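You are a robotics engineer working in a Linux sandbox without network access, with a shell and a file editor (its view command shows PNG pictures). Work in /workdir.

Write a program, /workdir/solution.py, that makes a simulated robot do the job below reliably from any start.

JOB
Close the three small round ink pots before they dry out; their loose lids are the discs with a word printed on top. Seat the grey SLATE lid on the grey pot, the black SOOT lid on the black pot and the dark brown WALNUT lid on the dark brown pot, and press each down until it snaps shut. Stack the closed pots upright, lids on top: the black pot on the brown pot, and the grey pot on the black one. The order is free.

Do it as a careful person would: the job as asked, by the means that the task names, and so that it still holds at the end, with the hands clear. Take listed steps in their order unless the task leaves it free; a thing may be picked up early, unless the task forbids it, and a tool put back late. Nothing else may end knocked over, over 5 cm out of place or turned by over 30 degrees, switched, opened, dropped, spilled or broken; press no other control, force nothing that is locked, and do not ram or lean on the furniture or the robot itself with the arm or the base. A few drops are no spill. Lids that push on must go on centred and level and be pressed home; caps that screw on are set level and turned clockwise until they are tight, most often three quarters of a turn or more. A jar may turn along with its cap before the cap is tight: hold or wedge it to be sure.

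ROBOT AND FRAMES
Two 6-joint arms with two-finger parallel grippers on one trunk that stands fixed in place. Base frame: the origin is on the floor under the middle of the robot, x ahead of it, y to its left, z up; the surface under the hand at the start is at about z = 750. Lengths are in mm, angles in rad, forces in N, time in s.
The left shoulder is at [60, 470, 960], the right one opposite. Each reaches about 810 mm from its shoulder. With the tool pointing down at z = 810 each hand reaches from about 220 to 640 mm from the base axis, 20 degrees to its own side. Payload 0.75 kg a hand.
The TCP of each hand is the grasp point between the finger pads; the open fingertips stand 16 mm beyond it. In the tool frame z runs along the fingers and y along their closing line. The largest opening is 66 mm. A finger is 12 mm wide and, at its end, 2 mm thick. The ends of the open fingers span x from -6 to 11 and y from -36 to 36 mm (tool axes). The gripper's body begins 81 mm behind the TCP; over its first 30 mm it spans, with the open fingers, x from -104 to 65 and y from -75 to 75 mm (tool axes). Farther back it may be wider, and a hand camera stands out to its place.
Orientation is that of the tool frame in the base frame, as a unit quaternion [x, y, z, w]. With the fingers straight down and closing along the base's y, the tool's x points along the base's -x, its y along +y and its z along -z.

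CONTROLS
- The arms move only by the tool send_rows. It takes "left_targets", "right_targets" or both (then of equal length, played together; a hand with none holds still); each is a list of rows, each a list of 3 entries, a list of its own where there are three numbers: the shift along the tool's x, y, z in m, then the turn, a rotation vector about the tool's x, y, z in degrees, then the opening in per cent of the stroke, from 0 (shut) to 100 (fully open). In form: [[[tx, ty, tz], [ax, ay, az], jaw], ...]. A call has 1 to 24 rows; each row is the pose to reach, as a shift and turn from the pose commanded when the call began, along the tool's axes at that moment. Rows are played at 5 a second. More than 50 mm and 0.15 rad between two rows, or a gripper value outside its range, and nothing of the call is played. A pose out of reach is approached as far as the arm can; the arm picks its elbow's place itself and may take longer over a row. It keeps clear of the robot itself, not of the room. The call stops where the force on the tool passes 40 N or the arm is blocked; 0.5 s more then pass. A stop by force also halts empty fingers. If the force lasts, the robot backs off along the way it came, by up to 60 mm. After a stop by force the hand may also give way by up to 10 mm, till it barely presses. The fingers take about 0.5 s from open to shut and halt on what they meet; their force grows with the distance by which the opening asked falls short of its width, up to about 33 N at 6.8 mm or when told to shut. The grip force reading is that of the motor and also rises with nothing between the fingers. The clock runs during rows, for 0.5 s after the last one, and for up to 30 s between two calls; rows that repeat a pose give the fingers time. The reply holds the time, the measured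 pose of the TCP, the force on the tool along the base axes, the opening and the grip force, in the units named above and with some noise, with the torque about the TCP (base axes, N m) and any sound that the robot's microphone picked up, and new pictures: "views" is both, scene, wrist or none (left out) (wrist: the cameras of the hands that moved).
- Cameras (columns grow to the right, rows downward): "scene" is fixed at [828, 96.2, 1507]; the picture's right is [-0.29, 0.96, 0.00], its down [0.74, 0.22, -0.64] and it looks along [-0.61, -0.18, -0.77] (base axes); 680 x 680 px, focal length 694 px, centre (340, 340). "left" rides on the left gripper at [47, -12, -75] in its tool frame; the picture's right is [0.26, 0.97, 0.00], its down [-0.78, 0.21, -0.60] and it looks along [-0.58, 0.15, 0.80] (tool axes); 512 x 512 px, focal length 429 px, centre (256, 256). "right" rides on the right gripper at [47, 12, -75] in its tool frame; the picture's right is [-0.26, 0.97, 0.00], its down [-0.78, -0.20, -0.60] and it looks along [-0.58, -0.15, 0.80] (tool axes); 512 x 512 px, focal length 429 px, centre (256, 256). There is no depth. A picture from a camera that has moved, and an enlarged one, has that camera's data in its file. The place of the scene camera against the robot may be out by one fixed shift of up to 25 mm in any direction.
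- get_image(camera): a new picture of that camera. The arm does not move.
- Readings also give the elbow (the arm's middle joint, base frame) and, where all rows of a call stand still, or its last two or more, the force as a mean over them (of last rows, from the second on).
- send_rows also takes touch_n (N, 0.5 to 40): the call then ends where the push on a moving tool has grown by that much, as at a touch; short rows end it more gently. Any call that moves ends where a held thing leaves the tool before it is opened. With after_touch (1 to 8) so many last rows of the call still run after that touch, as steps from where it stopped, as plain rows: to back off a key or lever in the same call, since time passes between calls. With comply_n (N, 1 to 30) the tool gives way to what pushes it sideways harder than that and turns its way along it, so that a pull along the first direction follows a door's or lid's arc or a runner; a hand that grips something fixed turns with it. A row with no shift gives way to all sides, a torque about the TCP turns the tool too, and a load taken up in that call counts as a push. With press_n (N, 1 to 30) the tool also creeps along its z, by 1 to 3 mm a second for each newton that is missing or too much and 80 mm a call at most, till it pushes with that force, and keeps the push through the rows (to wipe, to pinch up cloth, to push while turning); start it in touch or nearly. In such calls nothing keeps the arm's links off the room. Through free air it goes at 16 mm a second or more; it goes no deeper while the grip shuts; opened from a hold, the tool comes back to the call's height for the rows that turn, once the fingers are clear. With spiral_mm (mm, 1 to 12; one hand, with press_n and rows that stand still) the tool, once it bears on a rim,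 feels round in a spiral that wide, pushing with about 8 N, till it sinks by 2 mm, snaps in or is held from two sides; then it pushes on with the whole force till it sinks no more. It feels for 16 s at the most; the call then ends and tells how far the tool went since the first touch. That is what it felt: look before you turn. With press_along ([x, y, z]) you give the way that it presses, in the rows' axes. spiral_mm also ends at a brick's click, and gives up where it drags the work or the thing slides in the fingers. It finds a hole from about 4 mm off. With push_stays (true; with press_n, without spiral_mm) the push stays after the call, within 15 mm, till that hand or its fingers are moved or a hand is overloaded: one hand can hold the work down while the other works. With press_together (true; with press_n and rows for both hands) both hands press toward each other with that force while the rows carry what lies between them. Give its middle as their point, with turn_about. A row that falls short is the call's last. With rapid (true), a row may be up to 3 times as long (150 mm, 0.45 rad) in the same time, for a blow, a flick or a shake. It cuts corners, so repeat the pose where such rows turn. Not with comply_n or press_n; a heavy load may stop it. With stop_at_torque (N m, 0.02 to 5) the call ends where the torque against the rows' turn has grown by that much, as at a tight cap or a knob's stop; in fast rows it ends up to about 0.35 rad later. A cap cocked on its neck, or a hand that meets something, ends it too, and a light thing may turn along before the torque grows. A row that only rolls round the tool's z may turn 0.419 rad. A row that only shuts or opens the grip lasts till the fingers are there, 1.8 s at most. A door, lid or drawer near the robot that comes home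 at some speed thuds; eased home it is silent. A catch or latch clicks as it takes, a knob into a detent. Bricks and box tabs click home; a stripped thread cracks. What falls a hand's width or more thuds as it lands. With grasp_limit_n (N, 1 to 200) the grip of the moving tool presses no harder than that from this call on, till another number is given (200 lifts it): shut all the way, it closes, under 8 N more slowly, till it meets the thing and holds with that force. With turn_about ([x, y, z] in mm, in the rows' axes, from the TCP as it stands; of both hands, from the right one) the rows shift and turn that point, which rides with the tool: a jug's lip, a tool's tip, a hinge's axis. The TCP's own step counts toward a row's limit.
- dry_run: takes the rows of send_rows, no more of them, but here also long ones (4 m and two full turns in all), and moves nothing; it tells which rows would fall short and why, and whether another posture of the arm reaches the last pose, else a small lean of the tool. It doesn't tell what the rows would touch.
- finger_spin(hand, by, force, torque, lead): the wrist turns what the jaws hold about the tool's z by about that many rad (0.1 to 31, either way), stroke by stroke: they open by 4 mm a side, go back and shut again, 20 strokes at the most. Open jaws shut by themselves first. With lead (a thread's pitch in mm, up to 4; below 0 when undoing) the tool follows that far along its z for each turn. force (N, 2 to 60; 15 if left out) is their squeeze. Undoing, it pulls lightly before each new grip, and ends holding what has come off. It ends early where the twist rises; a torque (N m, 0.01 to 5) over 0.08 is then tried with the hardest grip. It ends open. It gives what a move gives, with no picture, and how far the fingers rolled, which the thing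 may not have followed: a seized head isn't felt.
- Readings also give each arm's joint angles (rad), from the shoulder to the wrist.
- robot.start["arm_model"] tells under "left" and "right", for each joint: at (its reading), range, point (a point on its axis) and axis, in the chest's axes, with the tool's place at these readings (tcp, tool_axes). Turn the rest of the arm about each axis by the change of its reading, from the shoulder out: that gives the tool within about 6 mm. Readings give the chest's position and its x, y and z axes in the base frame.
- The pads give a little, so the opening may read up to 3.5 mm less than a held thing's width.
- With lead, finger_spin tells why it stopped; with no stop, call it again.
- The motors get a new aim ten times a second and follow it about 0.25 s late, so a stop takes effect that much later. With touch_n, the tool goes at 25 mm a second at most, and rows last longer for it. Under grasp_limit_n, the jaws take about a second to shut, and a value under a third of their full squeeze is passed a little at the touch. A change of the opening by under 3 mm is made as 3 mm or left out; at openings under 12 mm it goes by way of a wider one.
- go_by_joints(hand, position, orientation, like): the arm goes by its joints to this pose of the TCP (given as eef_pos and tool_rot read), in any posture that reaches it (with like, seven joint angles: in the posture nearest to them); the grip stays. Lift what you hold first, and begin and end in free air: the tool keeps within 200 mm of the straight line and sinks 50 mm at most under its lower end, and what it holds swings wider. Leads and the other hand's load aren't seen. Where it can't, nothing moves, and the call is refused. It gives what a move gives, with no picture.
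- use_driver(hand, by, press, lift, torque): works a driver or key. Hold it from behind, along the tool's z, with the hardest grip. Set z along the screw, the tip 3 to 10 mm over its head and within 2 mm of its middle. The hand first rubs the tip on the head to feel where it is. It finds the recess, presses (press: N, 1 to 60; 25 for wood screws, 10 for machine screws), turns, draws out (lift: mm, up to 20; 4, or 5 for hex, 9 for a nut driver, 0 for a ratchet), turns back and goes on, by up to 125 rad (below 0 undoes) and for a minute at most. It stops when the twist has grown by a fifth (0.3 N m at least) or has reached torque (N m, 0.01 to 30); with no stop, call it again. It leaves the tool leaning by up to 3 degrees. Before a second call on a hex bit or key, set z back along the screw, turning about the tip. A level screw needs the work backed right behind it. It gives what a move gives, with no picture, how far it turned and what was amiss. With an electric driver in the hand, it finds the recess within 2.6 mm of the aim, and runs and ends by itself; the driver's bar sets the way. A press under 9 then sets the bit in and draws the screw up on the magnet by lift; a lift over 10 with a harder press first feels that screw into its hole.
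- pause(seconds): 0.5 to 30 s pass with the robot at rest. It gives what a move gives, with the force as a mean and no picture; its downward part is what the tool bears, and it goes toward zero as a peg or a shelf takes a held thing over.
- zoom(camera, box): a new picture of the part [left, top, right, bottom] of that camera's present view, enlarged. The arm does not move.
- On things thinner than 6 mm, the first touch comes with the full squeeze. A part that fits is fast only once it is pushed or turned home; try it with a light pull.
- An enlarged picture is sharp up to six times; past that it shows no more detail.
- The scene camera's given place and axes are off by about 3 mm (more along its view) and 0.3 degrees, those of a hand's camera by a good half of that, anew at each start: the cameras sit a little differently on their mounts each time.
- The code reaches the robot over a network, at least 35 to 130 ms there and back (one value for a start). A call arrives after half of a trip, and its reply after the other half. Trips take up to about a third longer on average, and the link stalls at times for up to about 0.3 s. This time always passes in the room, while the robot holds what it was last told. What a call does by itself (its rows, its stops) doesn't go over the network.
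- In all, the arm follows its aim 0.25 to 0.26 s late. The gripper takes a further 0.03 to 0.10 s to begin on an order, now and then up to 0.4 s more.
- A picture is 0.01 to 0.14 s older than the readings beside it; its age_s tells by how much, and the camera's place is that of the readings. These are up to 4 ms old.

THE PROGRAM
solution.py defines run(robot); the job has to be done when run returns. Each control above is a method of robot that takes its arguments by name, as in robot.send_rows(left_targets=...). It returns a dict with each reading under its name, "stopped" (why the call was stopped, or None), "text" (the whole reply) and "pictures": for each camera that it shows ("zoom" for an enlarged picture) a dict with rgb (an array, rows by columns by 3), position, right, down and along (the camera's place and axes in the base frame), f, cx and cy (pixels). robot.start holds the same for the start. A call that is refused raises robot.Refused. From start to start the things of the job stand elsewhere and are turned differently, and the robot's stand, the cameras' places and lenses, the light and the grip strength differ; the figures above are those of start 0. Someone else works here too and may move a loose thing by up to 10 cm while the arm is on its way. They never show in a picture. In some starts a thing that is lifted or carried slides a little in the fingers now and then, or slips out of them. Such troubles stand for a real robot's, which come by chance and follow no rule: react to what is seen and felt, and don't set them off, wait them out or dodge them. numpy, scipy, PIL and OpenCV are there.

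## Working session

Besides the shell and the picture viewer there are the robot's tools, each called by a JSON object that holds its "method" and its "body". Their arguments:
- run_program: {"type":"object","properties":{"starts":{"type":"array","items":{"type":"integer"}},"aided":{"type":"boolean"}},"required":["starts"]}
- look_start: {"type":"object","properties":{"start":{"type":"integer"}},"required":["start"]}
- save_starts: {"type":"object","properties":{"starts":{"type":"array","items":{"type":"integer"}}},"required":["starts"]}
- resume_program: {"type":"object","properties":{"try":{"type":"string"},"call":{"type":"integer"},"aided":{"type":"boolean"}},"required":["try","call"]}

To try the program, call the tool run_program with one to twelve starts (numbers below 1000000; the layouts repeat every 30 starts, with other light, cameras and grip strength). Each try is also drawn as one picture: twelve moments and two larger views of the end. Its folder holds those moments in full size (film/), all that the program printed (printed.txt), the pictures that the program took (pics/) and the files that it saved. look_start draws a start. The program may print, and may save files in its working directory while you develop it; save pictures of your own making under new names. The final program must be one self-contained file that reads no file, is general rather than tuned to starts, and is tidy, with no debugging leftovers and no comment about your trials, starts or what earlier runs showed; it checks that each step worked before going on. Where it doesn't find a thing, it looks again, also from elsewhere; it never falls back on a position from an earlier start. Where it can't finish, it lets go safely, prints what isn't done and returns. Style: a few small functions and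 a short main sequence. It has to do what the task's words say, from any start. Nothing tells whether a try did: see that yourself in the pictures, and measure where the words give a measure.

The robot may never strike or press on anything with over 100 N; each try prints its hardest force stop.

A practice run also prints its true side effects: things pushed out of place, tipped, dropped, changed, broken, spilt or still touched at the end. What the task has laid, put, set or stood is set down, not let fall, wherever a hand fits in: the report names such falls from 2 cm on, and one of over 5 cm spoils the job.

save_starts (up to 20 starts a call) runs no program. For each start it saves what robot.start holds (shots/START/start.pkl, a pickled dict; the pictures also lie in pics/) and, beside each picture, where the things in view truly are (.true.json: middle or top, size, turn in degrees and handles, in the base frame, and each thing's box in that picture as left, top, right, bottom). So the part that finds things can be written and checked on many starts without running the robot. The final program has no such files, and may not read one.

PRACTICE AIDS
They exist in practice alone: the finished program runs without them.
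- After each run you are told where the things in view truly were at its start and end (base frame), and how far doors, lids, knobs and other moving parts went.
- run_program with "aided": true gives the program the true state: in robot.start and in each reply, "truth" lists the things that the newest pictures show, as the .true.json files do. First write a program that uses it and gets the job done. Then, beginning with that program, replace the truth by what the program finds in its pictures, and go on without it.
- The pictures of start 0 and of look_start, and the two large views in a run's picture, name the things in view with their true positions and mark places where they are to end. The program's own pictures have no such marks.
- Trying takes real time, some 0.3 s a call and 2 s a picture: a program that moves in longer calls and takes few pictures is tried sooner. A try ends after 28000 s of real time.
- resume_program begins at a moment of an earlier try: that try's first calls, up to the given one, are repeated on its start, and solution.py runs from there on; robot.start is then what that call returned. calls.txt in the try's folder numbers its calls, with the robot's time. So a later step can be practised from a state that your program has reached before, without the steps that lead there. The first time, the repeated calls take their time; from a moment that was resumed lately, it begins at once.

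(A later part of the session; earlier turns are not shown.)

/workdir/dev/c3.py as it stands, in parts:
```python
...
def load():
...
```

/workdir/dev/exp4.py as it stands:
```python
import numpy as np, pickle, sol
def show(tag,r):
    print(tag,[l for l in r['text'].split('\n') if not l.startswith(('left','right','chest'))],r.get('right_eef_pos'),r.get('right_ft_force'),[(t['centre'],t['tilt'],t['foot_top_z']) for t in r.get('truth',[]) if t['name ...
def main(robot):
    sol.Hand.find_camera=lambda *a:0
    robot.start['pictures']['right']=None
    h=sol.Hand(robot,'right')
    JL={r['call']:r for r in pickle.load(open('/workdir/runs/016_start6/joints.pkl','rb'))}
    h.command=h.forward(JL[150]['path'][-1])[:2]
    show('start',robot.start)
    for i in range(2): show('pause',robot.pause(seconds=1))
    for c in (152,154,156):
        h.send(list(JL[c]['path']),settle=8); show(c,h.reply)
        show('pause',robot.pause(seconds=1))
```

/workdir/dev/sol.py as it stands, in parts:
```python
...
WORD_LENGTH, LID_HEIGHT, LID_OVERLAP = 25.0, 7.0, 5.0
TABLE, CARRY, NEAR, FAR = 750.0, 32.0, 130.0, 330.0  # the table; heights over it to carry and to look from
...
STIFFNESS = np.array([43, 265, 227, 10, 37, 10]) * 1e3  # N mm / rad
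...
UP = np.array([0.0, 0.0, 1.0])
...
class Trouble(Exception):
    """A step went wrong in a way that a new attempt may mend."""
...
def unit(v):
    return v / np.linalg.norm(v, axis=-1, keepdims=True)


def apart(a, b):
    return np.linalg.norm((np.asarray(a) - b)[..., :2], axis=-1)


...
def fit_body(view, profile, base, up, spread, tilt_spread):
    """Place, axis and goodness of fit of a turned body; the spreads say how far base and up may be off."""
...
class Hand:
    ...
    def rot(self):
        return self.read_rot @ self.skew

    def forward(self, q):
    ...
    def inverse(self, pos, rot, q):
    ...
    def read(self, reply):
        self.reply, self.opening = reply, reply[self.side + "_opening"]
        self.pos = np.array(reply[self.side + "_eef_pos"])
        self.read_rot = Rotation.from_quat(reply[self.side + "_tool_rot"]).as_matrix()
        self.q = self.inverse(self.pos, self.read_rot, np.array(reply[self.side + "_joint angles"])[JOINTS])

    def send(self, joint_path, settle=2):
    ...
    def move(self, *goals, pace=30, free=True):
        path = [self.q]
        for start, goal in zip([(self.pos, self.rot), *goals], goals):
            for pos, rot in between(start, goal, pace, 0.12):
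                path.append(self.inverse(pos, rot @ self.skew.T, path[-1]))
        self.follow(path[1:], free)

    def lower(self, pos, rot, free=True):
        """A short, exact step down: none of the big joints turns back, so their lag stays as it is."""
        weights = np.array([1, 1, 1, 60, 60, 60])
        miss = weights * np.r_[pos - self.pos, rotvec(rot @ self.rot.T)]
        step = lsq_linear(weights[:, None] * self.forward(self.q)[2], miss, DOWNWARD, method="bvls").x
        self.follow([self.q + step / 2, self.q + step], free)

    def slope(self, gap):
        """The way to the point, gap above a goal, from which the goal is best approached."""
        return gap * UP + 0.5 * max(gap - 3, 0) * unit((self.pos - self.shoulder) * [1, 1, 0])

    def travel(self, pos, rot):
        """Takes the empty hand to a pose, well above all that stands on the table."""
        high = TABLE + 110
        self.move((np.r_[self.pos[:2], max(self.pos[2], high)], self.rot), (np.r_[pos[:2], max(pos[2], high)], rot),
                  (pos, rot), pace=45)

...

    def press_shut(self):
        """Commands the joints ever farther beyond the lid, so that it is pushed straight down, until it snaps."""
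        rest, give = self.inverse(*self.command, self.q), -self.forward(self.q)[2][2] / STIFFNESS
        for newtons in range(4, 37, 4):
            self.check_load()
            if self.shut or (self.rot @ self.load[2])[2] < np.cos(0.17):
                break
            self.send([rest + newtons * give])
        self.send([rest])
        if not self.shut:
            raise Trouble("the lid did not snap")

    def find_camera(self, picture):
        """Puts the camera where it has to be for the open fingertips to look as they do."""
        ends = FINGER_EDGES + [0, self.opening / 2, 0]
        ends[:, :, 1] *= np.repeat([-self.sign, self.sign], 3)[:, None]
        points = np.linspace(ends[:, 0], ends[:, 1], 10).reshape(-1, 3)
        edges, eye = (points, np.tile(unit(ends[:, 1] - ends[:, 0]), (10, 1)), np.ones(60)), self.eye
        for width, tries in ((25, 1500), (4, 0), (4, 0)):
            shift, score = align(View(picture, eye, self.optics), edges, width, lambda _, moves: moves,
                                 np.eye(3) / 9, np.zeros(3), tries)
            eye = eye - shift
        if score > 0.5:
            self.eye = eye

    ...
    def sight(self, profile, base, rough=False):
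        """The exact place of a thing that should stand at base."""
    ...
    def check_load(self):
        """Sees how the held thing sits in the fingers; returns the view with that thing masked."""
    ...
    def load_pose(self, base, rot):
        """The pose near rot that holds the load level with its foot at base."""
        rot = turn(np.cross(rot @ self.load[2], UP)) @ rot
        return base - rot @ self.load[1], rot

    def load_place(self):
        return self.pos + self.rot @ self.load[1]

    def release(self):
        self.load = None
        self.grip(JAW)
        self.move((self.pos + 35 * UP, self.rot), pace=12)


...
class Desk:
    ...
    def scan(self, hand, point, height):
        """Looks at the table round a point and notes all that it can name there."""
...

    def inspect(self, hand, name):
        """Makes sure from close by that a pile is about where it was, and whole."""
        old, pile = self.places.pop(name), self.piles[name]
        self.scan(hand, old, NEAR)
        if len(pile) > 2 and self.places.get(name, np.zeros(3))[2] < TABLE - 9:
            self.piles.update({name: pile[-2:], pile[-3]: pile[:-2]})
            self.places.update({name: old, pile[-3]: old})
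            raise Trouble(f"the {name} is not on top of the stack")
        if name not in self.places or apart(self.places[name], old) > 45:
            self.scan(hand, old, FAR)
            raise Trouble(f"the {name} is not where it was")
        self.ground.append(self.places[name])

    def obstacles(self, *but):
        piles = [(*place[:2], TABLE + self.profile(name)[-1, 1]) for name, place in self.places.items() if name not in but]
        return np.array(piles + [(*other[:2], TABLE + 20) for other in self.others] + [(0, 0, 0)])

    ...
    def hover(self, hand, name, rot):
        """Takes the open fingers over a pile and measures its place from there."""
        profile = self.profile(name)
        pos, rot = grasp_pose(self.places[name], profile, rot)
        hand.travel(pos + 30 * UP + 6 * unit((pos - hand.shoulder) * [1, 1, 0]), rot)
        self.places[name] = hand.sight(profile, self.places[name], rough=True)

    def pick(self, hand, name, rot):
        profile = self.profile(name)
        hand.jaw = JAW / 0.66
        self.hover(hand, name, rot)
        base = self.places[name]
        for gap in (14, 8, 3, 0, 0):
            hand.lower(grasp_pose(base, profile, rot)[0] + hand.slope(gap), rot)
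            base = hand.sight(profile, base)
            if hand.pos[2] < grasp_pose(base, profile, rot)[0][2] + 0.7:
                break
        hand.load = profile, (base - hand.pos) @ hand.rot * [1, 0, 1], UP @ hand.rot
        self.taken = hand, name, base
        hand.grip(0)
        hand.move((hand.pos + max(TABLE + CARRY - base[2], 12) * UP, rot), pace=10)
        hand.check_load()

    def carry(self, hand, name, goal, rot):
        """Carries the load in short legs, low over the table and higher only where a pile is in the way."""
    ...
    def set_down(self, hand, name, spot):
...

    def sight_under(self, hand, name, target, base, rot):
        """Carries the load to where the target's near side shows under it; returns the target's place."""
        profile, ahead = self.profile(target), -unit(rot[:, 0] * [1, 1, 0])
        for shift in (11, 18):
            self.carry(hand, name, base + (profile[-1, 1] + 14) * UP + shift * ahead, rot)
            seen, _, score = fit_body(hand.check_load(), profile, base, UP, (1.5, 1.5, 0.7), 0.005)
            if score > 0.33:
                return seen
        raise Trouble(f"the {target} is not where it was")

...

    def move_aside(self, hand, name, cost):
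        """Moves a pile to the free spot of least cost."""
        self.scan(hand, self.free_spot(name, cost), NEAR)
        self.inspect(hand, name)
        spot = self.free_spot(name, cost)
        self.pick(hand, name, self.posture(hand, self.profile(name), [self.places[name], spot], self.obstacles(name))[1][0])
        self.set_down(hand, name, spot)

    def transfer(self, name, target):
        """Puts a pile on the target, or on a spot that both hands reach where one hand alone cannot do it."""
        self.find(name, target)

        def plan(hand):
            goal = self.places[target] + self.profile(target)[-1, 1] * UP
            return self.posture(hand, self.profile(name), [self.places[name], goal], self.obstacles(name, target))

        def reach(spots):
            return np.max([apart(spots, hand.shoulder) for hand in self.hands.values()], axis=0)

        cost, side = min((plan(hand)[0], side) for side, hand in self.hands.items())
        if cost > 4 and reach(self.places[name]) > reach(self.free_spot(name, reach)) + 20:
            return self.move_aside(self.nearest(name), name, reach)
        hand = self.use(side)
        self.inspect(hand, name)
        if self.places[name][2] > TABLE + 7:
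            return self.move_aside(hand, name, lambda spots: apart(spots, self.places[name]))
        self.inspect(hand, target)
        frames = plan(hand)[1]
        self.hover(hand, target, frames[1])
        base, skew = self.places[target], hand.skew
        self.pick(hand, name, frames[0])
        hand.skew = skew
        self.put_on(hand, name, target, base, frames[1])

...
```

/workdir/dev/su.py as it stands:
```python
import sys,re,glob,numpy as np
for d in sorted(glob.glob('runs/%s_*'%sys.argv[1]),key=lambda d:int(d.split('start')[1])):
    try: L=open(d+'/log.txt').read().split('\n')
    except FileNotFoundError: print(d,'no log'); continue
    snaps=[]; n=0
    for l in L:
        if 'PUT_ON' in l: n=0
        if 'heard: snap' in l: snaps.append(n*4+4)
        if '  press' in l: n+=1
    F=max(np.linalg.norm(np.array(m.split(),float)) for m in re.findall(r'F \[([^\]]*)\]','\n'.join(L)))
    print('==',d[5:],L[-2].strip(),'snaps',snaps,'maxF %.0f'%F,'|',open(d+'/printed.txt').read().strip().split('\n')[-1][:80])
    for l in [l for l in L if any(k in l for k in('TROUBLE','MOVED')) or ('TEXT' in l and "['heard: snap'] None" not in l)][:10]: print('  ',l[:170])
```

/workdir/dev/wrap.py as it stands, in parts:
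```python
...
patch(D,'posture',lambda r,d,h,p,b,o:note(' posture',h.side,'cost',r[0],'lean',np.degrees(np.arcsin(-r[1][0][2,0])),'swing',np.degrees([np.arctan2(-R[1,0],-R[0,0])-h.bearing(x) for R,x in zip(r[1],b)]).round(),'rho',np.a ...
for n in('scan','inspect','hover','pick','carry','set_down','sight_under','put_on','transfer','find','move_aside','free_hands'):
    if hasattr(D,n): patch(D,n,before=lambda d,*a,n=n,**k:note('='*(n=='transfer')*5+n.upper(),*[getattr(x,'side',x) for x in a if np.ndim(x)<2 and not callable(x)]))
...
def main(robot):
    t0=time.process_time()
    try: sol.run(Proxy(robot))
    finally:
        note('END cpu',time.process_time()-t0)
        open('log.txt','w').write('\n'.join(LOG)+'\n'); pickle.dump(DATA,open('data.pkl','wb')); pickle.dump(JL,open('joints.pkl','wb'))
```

{"method": "resume_program", "body": {"try": "016_start6", "call": 150, "aided": true}}

```text
start 6: the program ran to its end; ended at 207 s after 8 calls; force stops 0; side effects: none; picture: runs/019_start6/film.png
truly, at the start (base frame, mm): walnut ink pot middle [437.0, 85.0, 758.0], turned -78.0 degrees; soot ink pot middle [414.0, -20.0, 759.0], turned 10.0 degrees; slate ink pot middle [378.0, -175.0, 757.0], turned 100.0 degrees; walnut ink pot lid middle [310.0, 90.0, 753.0], turned -90.0 degrees; soot ink pot lid middle [310.0, -50.0, 753.0], turned -90.0 degrees; chipboard card middle [545.0, 245.0, 750.0], turned -87.0 degrees; album tie middle [593.0, 131.0, 752.0]; slate ink pot lid middle [310.0, -190.0, 753.0], turned -90.0 degrees; album tie middle [612.0, 123.0, 752.0]; journal card middle [585.0, 29.0, 766.0], turned 114.0 degrees; red album page middle [594.0, 13.0, 766.0], turned to 180.5 degrees (shut 0.0, open 180.0); album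 cover middle [592.0, 13.0, 756.0], turned to 180.5 degrees (shut 0.0, open 180.0); washi tape roll middle [360.0, -310.0, 757.0], turned -90.0 degrees; chipboard tag middle [535.0, 380.0, 750.0], turned -2.0 degrees; chipboard card middle [640.0, 250.0, 750.0], turned -94.0 degrees; chipboard tag middle [645.0, 380.0, 750.0], turned 3.0 degrees
truly, at the end (base frame, mm): walnut ink pot middle [436.0, 85.0, 758.0], turned -78.0 degrees; soot ink pot middle [413.0, -19.0, 759.0], turned 8.0 degrees; slate ink pot middle [378.0, -174.0, 757.0], turned 100.0 degrees; walnut ink pot lid middle [436.0, 85.0, 764.0], turned -79.0 degrees; soot ink pot lid middle [413.0, -19.0, 766.0], turned -97.0 degrees; slate ink pot lid middle [378.0, -174.0, 764.0], turned -96.0 degrees; washi tape roll middle [360.0, -310.0, 757.0], turned -90.0 degrees; album tie middle [609.0, -257.0, 753.0]; album tie middle [628.0, -280.0, 753.0]; paper bag album middle [656.0, -130.0, 767.0], turned -66.0 degrees; striped album page middle [660.0, -133.0, 782.0], turned to -0.0 degrees (shut 0.0, open 180.0); album cover middle [592.0, 13.0, 756.0], turned to 180.5 degrees (shut 0.0, open 180.0); red album page middle [594.0, 13.0, 766.0], turned to 180.5 degrees (shut 0.0, open 180.0); journal card middle [585.0, 29.0, 766.0], turned 114.0 degrees; grid craft mat middle [659.0, -279.0, 751.0], turned -90.0 degrees; floral pull-out card middle [704.0, -212.0, 785.0], turned -66.0 degrees
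truly, parts that move: red album page turns from 0 (shut) to 180 (open) degrees: 180.5 at the start, 180.5 to 180.5 on the way, 180.5 at the end; album cover turns from 0 (shut) to 180 (open) degrees: 180.5 at the start, 180.5 to 180.5 on the way, 180.5 at the end; olive album page turns from 0 (shut) to 180 (open) degrees: -0 at the start, -0 to -0 on the way, -0 at the end; striped album page turns from 0 (shut) to 180 (open) degrees: -0 at the start, -0 to -0 on the way, -0 at the end; brown album page turns from 0 (shut) to 180 (open) degrees: -0 at the start, -0 to -0 on the way, -0 at the end
start ['clock: 191.3'] [377.9, -166.5, 775.0] [1.3, 1.4, 6.7] [([378.0, -174.0, 764.0], 1, [760.0, 768.0])]
pause ['clock: 193.0'] [377.8, -166.8, 774.8] [0.0, 1.2, 5.8] [([378.0, -174.0, 764.0], 1, [759.0, 768.0])]
pause ['clock: 194.6'] [377.7, -166.9, 774.6] [0.4, 2.0, 7.2] [([378.0, -174.0, 763.0], 1, [759.0, 767.0])]
152 ['clock: 197.0'] [375.6, -168.3, 770.3] [1.7, 3.0, 4.6] [([378.0, -174.0, 764.0], 0, [760.0, 767.0])]
pause ['clock: 198.7'] [375.3, -168.8, 769.9] [2.1, 3.0, 4.0] [([378.0, -174.0, 764.0], 0, [760.0, 767.0])]
154 ['clock: 201.1'] [372.8, -171.1, 767.2] [1.5, 2.3, 5.2] [([378.0, -174.0, 764.0], 0, [760.0, 767.0])]
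pause ['clock: 202.7'] [372.5, -171.5, 766.7] [-0.2, 1.7, 5.0] [([378.0, -174.0, 764.0], 0, [760.0, 767.0])]
156 ['clock: 205.1'] [371.2, -173.2, 764.7] [-1.8, -2.4, 6.7] [([378.0, -174.0, 764.0], 0, [760.0, 767.0])]
pause ['clock: 206.7'] [371.2, -173.2, 764.7] [-1.6, -1.8, 5.7] [([378.0, -174.0, 764.0], 0, [760.0, 767.0])]
```

```bash
cd /workdir; sed -i "s/    h=sol.Hand(robot,'right')/    h=sol.Hand(robot,'right'); h.jaw=0.0/; s/    for i in range(2): show('pause',robot.pause(seconds=1))//" dev/exp4.py; sed -i 's/for c in (152,154,156)/for c in (152,154,156,158)/' dev/exp4.py
```

```text
(no output)
```

{"method": "resume_program", "body": {"try": "016_start6", "call": 150, "aided": true}}

```text
start 6: the program ran to its end; ended at 208 s after 8 calls; force stops 0; side effects: ink pot/cap is still touched; picture: runs/020_start6/film.png
truly, at the start (base frame, mm): walnut ink pot middle [437.0, 85.0, 758.0], turned -78.0 degrees; soot ink pot middle [414.0, -20.0, 759.0], turned 10.0 degrees; slate ink pot middle [378.0, -175.0, 757.0], turned 100.0 degrees; walnut ink pot lid middle [310.0, 90.0, 753.0], turned -90.0 degrees; soot ink pot lid middle [310.0, -50.0, 753.0], turned -90.0 degrees; chipboard card middle [545.0, 245.0, 750.0], turned -87.0 degrees; album tie middle [593.0, 131.0, 752.0]; slate ink pot lid middle [310.0, -190.0, 753.0], turned -90.0 degrees; album tie middle [612.0, 123.0, 752.0]; journal card middle [585.0, 29.0, 766.0], turned 114.0 degrees; red album page middle [594.0, 13.0, 766.0], turned to 180.5 degrees (shut 0.0, open 180.0); album cover middle [592.0, 13.0, 756.0], turned to 180.5 degrees (shut 0.0, open 180.0); washi tape roll middle [360.0, -310.0, 757.0], turned -90.0 degrees; chipboard tag middle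 [535.0, 380.0, 750.0], turned -2.0 degrees; chipboard card middle [640.0, 250.0, 750.0], turned -94.0 degrees; chipboard tag middle [645.0, 380.0, 750.0], turned 3.0 degrees
truly, at the end (base frame, mm): walnut ink pot middle [436.0, 85.0, 758.0], turned -78.0 degrees; soot ink pot middle [413.0, -19.0, 759.0], turned 8.0 degrees; slate ink pot middle [375.0, -177.0, 757.0], turned 100.0 degrees; walnut ink pot lid middle [436.0, 85.0, 764.0], turned -79.0 degrees; soot ink pot lid middle [413.0, -19.0, 766.0], turned -97.0 degrees; slate ink pot lid middle [375.0, -177.0, 762.0], turned -96.0 degrees; washi tape roll middle [360.0, -310.0, 757.0], turned -90.0 degrees; album tie middle [609.0, -257.0, 753.0]; album tie middle [628.0, -280.0, 753.0]; paper bag album middle [656.0, -130.0, 767.0], turned -66.0 degrees; striped album page middle [660.0, -133.0, 782.0], turned to -0.0 degrees (shut 0.0, open 180.0); red album page middle [594.0, 13.0, 766.0], turned to 180.5 degrees (shut 0.0, open 180.0); journal card middle [585.0, 29.0, 766.0], turned 114.0 degrees; grid craft mat middle [659.0, -279.0, 751.0], turned -90.0 degrees; colored pencil middle [335.0, 634.0, 753.0], turned -117.0 degrees; floral pull-out card middle [704.0, -212.0, 785.0], turned -66.0 degrees
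truly, parts that move: red album page turns from 0 (shut) to 180 (open) degrees: 180.5 at the start, 180.5 to 180.5 on the way, 180.5 at the end; album cover turns from 0 (shut) to 180 (open) degrees: 180.5 at the start, 180.5 to 180.5 on the way, 180.5 at the end; striped album page turns from 0 (shut) to 180 (open) degrees: -0 at the start, -0 to -0 on the way, -0 at the end
start ['clock: 191.3'] [377.9, -166.5, 775.0] [1.3, 1.4, 6.7] [([378.0, -174.0, 764.0], 1, [760.0, 768.0])]
152 ['clock: 193.8'] [377.6, -167.1, 774.6] [3.1, 3.3, 10.5] [([377.0, -174.0, 763.0], 1, [759.0, 767.0])]
pause ['clock: 195.4', 'heard: snap'] [377.5, -167.3, 774.4] [2.6, 3.4, 5.2] [([377.0, -175.0, 763.0], 1, [759.0, 767.0])]
154 ['clock: 197.8'] [376.8, -167.8, 773.5] [3.9, 3.8, 11.0] [([377.0, -175.0, 762.0], 1, [758.0, 766.0])]
pause ['clock: 199.4'] [376.7, -168.0, 773.4] [3.1, 2.7, 11.7] [([376.0, -175.0, 762.0], 0, [759.0, 766.0])]
156 ['clock: 201.8'] [376.1, -168.6, 773.2] [1.5, 1.0, 13.5] [([376.0, -176.0, 762.0], 0, [759.0, 766.0])]
pause ['clock: 203.4'] [375.8, -168.8, 773.1] [0.9, 1.3, 15.3] [([376.0, -176.0, 762.0], 0, [759.0, 766.0])]
158 ['clock: 205.9'] [375.3, -169.0, 772.7] [2.0, 1.4, 18.9] [([375.0, -177.0, 762.0], 0, [759.0, 766.0])]
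pause ['clock: 207.5'] [375.1, -169.2, 772.5] [0.9, 1.2, 18.5] [([375.0, -177.0, 762.0], 0, [759.0, 766.0])]
```

```bash
cd /workdir; python3 - <<'E'
s=open('dev/sol.py').read()
def rep(a,b):
    global s
    assert s.count(a)==1,(s.count(a),a)
    s=s.replace(a,b)
def block(a,b,new):
    global s
    i=s.index(a); j=s.index(b,i) if b else len(s)
    s=s[:i]+new+s[j:]
rep("return gap * UP + 0.5 * max(gap - 3, 0) *","return gap * UP + np.clip(0.6 * (gap - 3), 0, 8) *")
rep("hand.travel(pos + 30 * UP + 6 * unit((pos - hand.shoulder) * [1, 1, 0]), rot)","hand.travel(pos + hand.slope(pos, 30), rot)")
rep("def slope(self, gap):","def slope(self, goal, gap):")
rep("unit((self.pos - self.shoulder) * [1, 1, 0])","unit((goal - self.shoulder) * [1, 1, 0])")
rep("[0] + hand.slope(gap), rot)","[0] + hand.slope(base, gap), rot)")
block('    def press_shut(','    def find_camera(','''    def press_shut(self):
        """Pushes the lid straight down, harder each time, until it is heard to snap."""
        rest, give = self.inverse(*self.command, self.q), -self.forward(self.q)[2][2] / STIFFNESS
        for newtons in (12, 18, 26):
            self.check_load()
            if (self.rot @ self.load[2])[2] < np.cos(0.17):
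                raise Trouble("the lid sits askew")
            self.send([rest + share * newtons * give for share in (0.3, 0.6, 0.8, 1, 1, 1, 1, 1, 1, 1, 0.5, 0)])
            if self.shut:
                return
        raise Trouble("no snap was heard")

''')
block('    def inspect(','    def obstacles(','''    def inspect(self, hand, name):
        """Makes sure from close by that a pile is about where it was, and whole."""
        old, pile = self.places.pop(name), self.piles[name]
        self.scan(hand, old, NEAR)
        sunk = self.places[name][2] < TABLE - 6 if name in self.places else len(pile) > 2
        if sunk and len(pile) > 1:
            cut = -2 if len(pile) > 2 else -1
            self.piles.update({name: pile[cut:], pile[cut - 1]: pile[:cut]})
            self.places.update({name: old, pile[cut - 1]: old})
            raise Trouble(f"the {name} has come off")
        if name not in self.places or apart(self.places[name], old) > 45:
            self.scan(hand, old, FAR)
            raise Trouble(f"the {name} is not where it was")
        self.ground.append(self.places[name])

''')
block('    def sight_under(','    def move_aside(','''    def sight_under(self, hand, name, target, rot):
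        """Carries the load to where the target's near side shows under it; tells whether the target is there."""
        profile, base, ahead = self.profile(target), self.places[target], -unit(rot[:, 0] * [1, 1, 0])
        for shift in (10, 17):
            self.carry(hand, name, base + (profile[-1, 1] + 17) * UP + shift * ahead, rot)
            seen, _, score = fit_body(hand.check_load(), profile, base, UP, (1.5, 1.5, 0.7), 0.005)
            if score > 0.33:
                self.places[target] = seen
                return True
        return False

    def lower_onto(self, hand, top, depth, rot):
        """Centres the load just over a point and lowers it to a depth below that point."""
        for gap in (12, 7, 3, 2, 1):
            hand.lower(*hand.load_pose(top + hand.slope(top, gap), rot))
            hand.check_load()
            if gap < 4 and apart(hand.load_place(), top) < 1:
                break
        if apart(hand.load_place(), top) > 3:
            raise Trouble("it is not centred")
        hand.lower(*hand.load_pose(top - depth * UP, rot), free=False)

    def join(self, name, target):
        self.piles[name] = self.piles.pop(target) + self.piles[name]
        self.places[name] = self.places.pop(target)

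    def pull_test(self, hand, lid, pot, rot):
        """Lifts a lid that was not heard to snap: it is shut if its pot comes along."""
        hand.move((hand.pos + 18 * UP, hand.rot), pace=5, free=False)
        if self.sight_under(hand, lid, pot, rot):
            raise Trouble(f"the {lid} did not snap")
        self.join(lid, pot)
        profile, (_, base, up) = self.profile(lid), hand.load
        hand.load = profile, base - (profile[-1, 1] - LID_HEIGHT) * up, up
        self.set_down(hand, lid, self.places[lid])

    def put_on(self, hand, name, target, rot):
        """Sets the load on the target; a lid is pressed shut, and so is one that is heard to come loose."""
        if not self.sight_under(hand, name, target, rot):
            raise Trouble(f"the {target} is not where it was")
        hand.shut = stacking = target.endswith("lid")
        self.lower_onto(hand, self.places[target] + self.profile(target)[-1, 1] * UP, 0.5 if stacking else 3, rot)
        self.places[target] = np.r_[hand.load_place()[:2], self.places[target][2]]
        try:
            if not (stacking and hand.shut):
                hand.press_shut()
        except Trouble:
            if stacking:
                raise
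            return self.pull_test(hand, name, target, rot)
        self.join(name, target)
        hand.release()
        self.places[name] = hand.sight(self.profile(name), self.places[name], rough=True)

''')
rep('''        base, skew = self.places[target], hand.skew
''','''        skew = hand.skew
''')
rep("self.put_on(hand, name, target, base, frames[1])","self.put_on(hand, name, target, frames[1])")
open('dev/sol.py','w').write(s)
s=open('dev/wrap.py').read()
rep("'move_aside','free_hands'","'move_aside','free_hands','pull_test'")
open('dev/wrap.py','w').write(s)
E
sed -i 's/snaps.append(n\*4+4)/snaps.append(n+1)/; s/for k in(.TROUBLE.,.MOVED.)) or/for k in("TROUBLE","MOVED","PULL")) or/' dev/su.py
cat > solution.py <<'E'
import sys
sys.path.insert(0,'/workdir/dev')
import wrap
def run(robot):
    wrap.main(robot)
E
```

```text
(no output)
```

{"method": "run_program", "body": {"starts": [28], "aided": true}}

```text
start 28: the program ran to its end; ended at 273 s after 230 calls; force stops 0; side effects: none; picture: runs/021_start28/film.png
truly, at the start (base frame, mm): walnut ink pot middle [509.0, -18.0, 758.0], turned -78.0 degrees; soot ink pot middle [503.0, -85.0, 759.0], turned 30.0 degrees; slate ink pot middle [483.0, -201.0, 757.0], turned 174.0 degrees; walnut ink pot lid middle [410.0, 90.0, 753.0], turned -90.0 degrees; soot ink pot lid middle [410.0, -50.0, 753.0], turned -90.0 degrees; slate ink pot lid middle [410.0, -190.0, 753.0], turned -90.0 degrees; washi tape roll middle [460.0, -310.0, 757.0], turned -90.0 degrees; chipboard card middle [645.0, 245.0, 750.0], turned -87.0 degrees; album tie middle [693.0, 131.0, 752.0]; journal card middle [685.0, 29.0, 766.0], turned 114.0 degrees; red album page middle [694.0, 13.0, 766.0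], turned to 180.5 degrees (shut 0.0, open 180.0); album tie middle [712.0, 123.0, 752.0]; album cover middle [692.0, 13.0, 756.0], turned to 180.5 degrees (shut 0.0, open 180.0); chipboard tag middle [635.0, 380.0, 750.0], turned -2.0 degrees; album tie middle [709.0, -257.0, 753.0]; chipboard card middle [740.0, 250.0, 750.0], turned -94.0 degrees
truly, at the end (base frame, mm): walnut ink pot middle [508.0, -19.0, 758.0], turned -77.0 degrees; soot ink pot middle [512.0, -19.0, 776.0], turned 33.0 degrees; slate ink pot middle [514.0, -19.0, 794.0], turned -172.0 degrees; walnut ink pot lid middle [508.0, -19.0, 764.0], turned -103.0 degrees; soot ink pot lid middle [512.0, -19.0, 783.0], turned -97.0 degrees; washi tape roll middle [460.0, -310.0, 757.0], turned -90.0 degrees; rubber stamp middle [625.0, -575.0, 764.0], turned -84.0 degrees
truly, parts that move: red album page turns from 0 (shut) to 180 (open) degrees: 180.5 at the start, 180.5 to 180.5 on the way, 180.5 at the end; album cover turns from 0 (shut) to 180 (open) degrees: 180.5 at the start, 180.5 to 180.5 on the way, 180.5 at the end; striped album page turns from 0 (shut) to 180 (open) degrees: -0 at the start, -0 to -0 on the way, -0 at the end; olive album page turns from 0 (shut) to 180 (open) degrees: -0 at the start, -0 to -0 on the way, -0 at the end; brown album page turns from 0 (shut) to 180 (open) degrees: -0 at the start, -0 to -0 on the way, -0 at the end
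Trouble: it is not where it was
The pots are closed and stacked.
```

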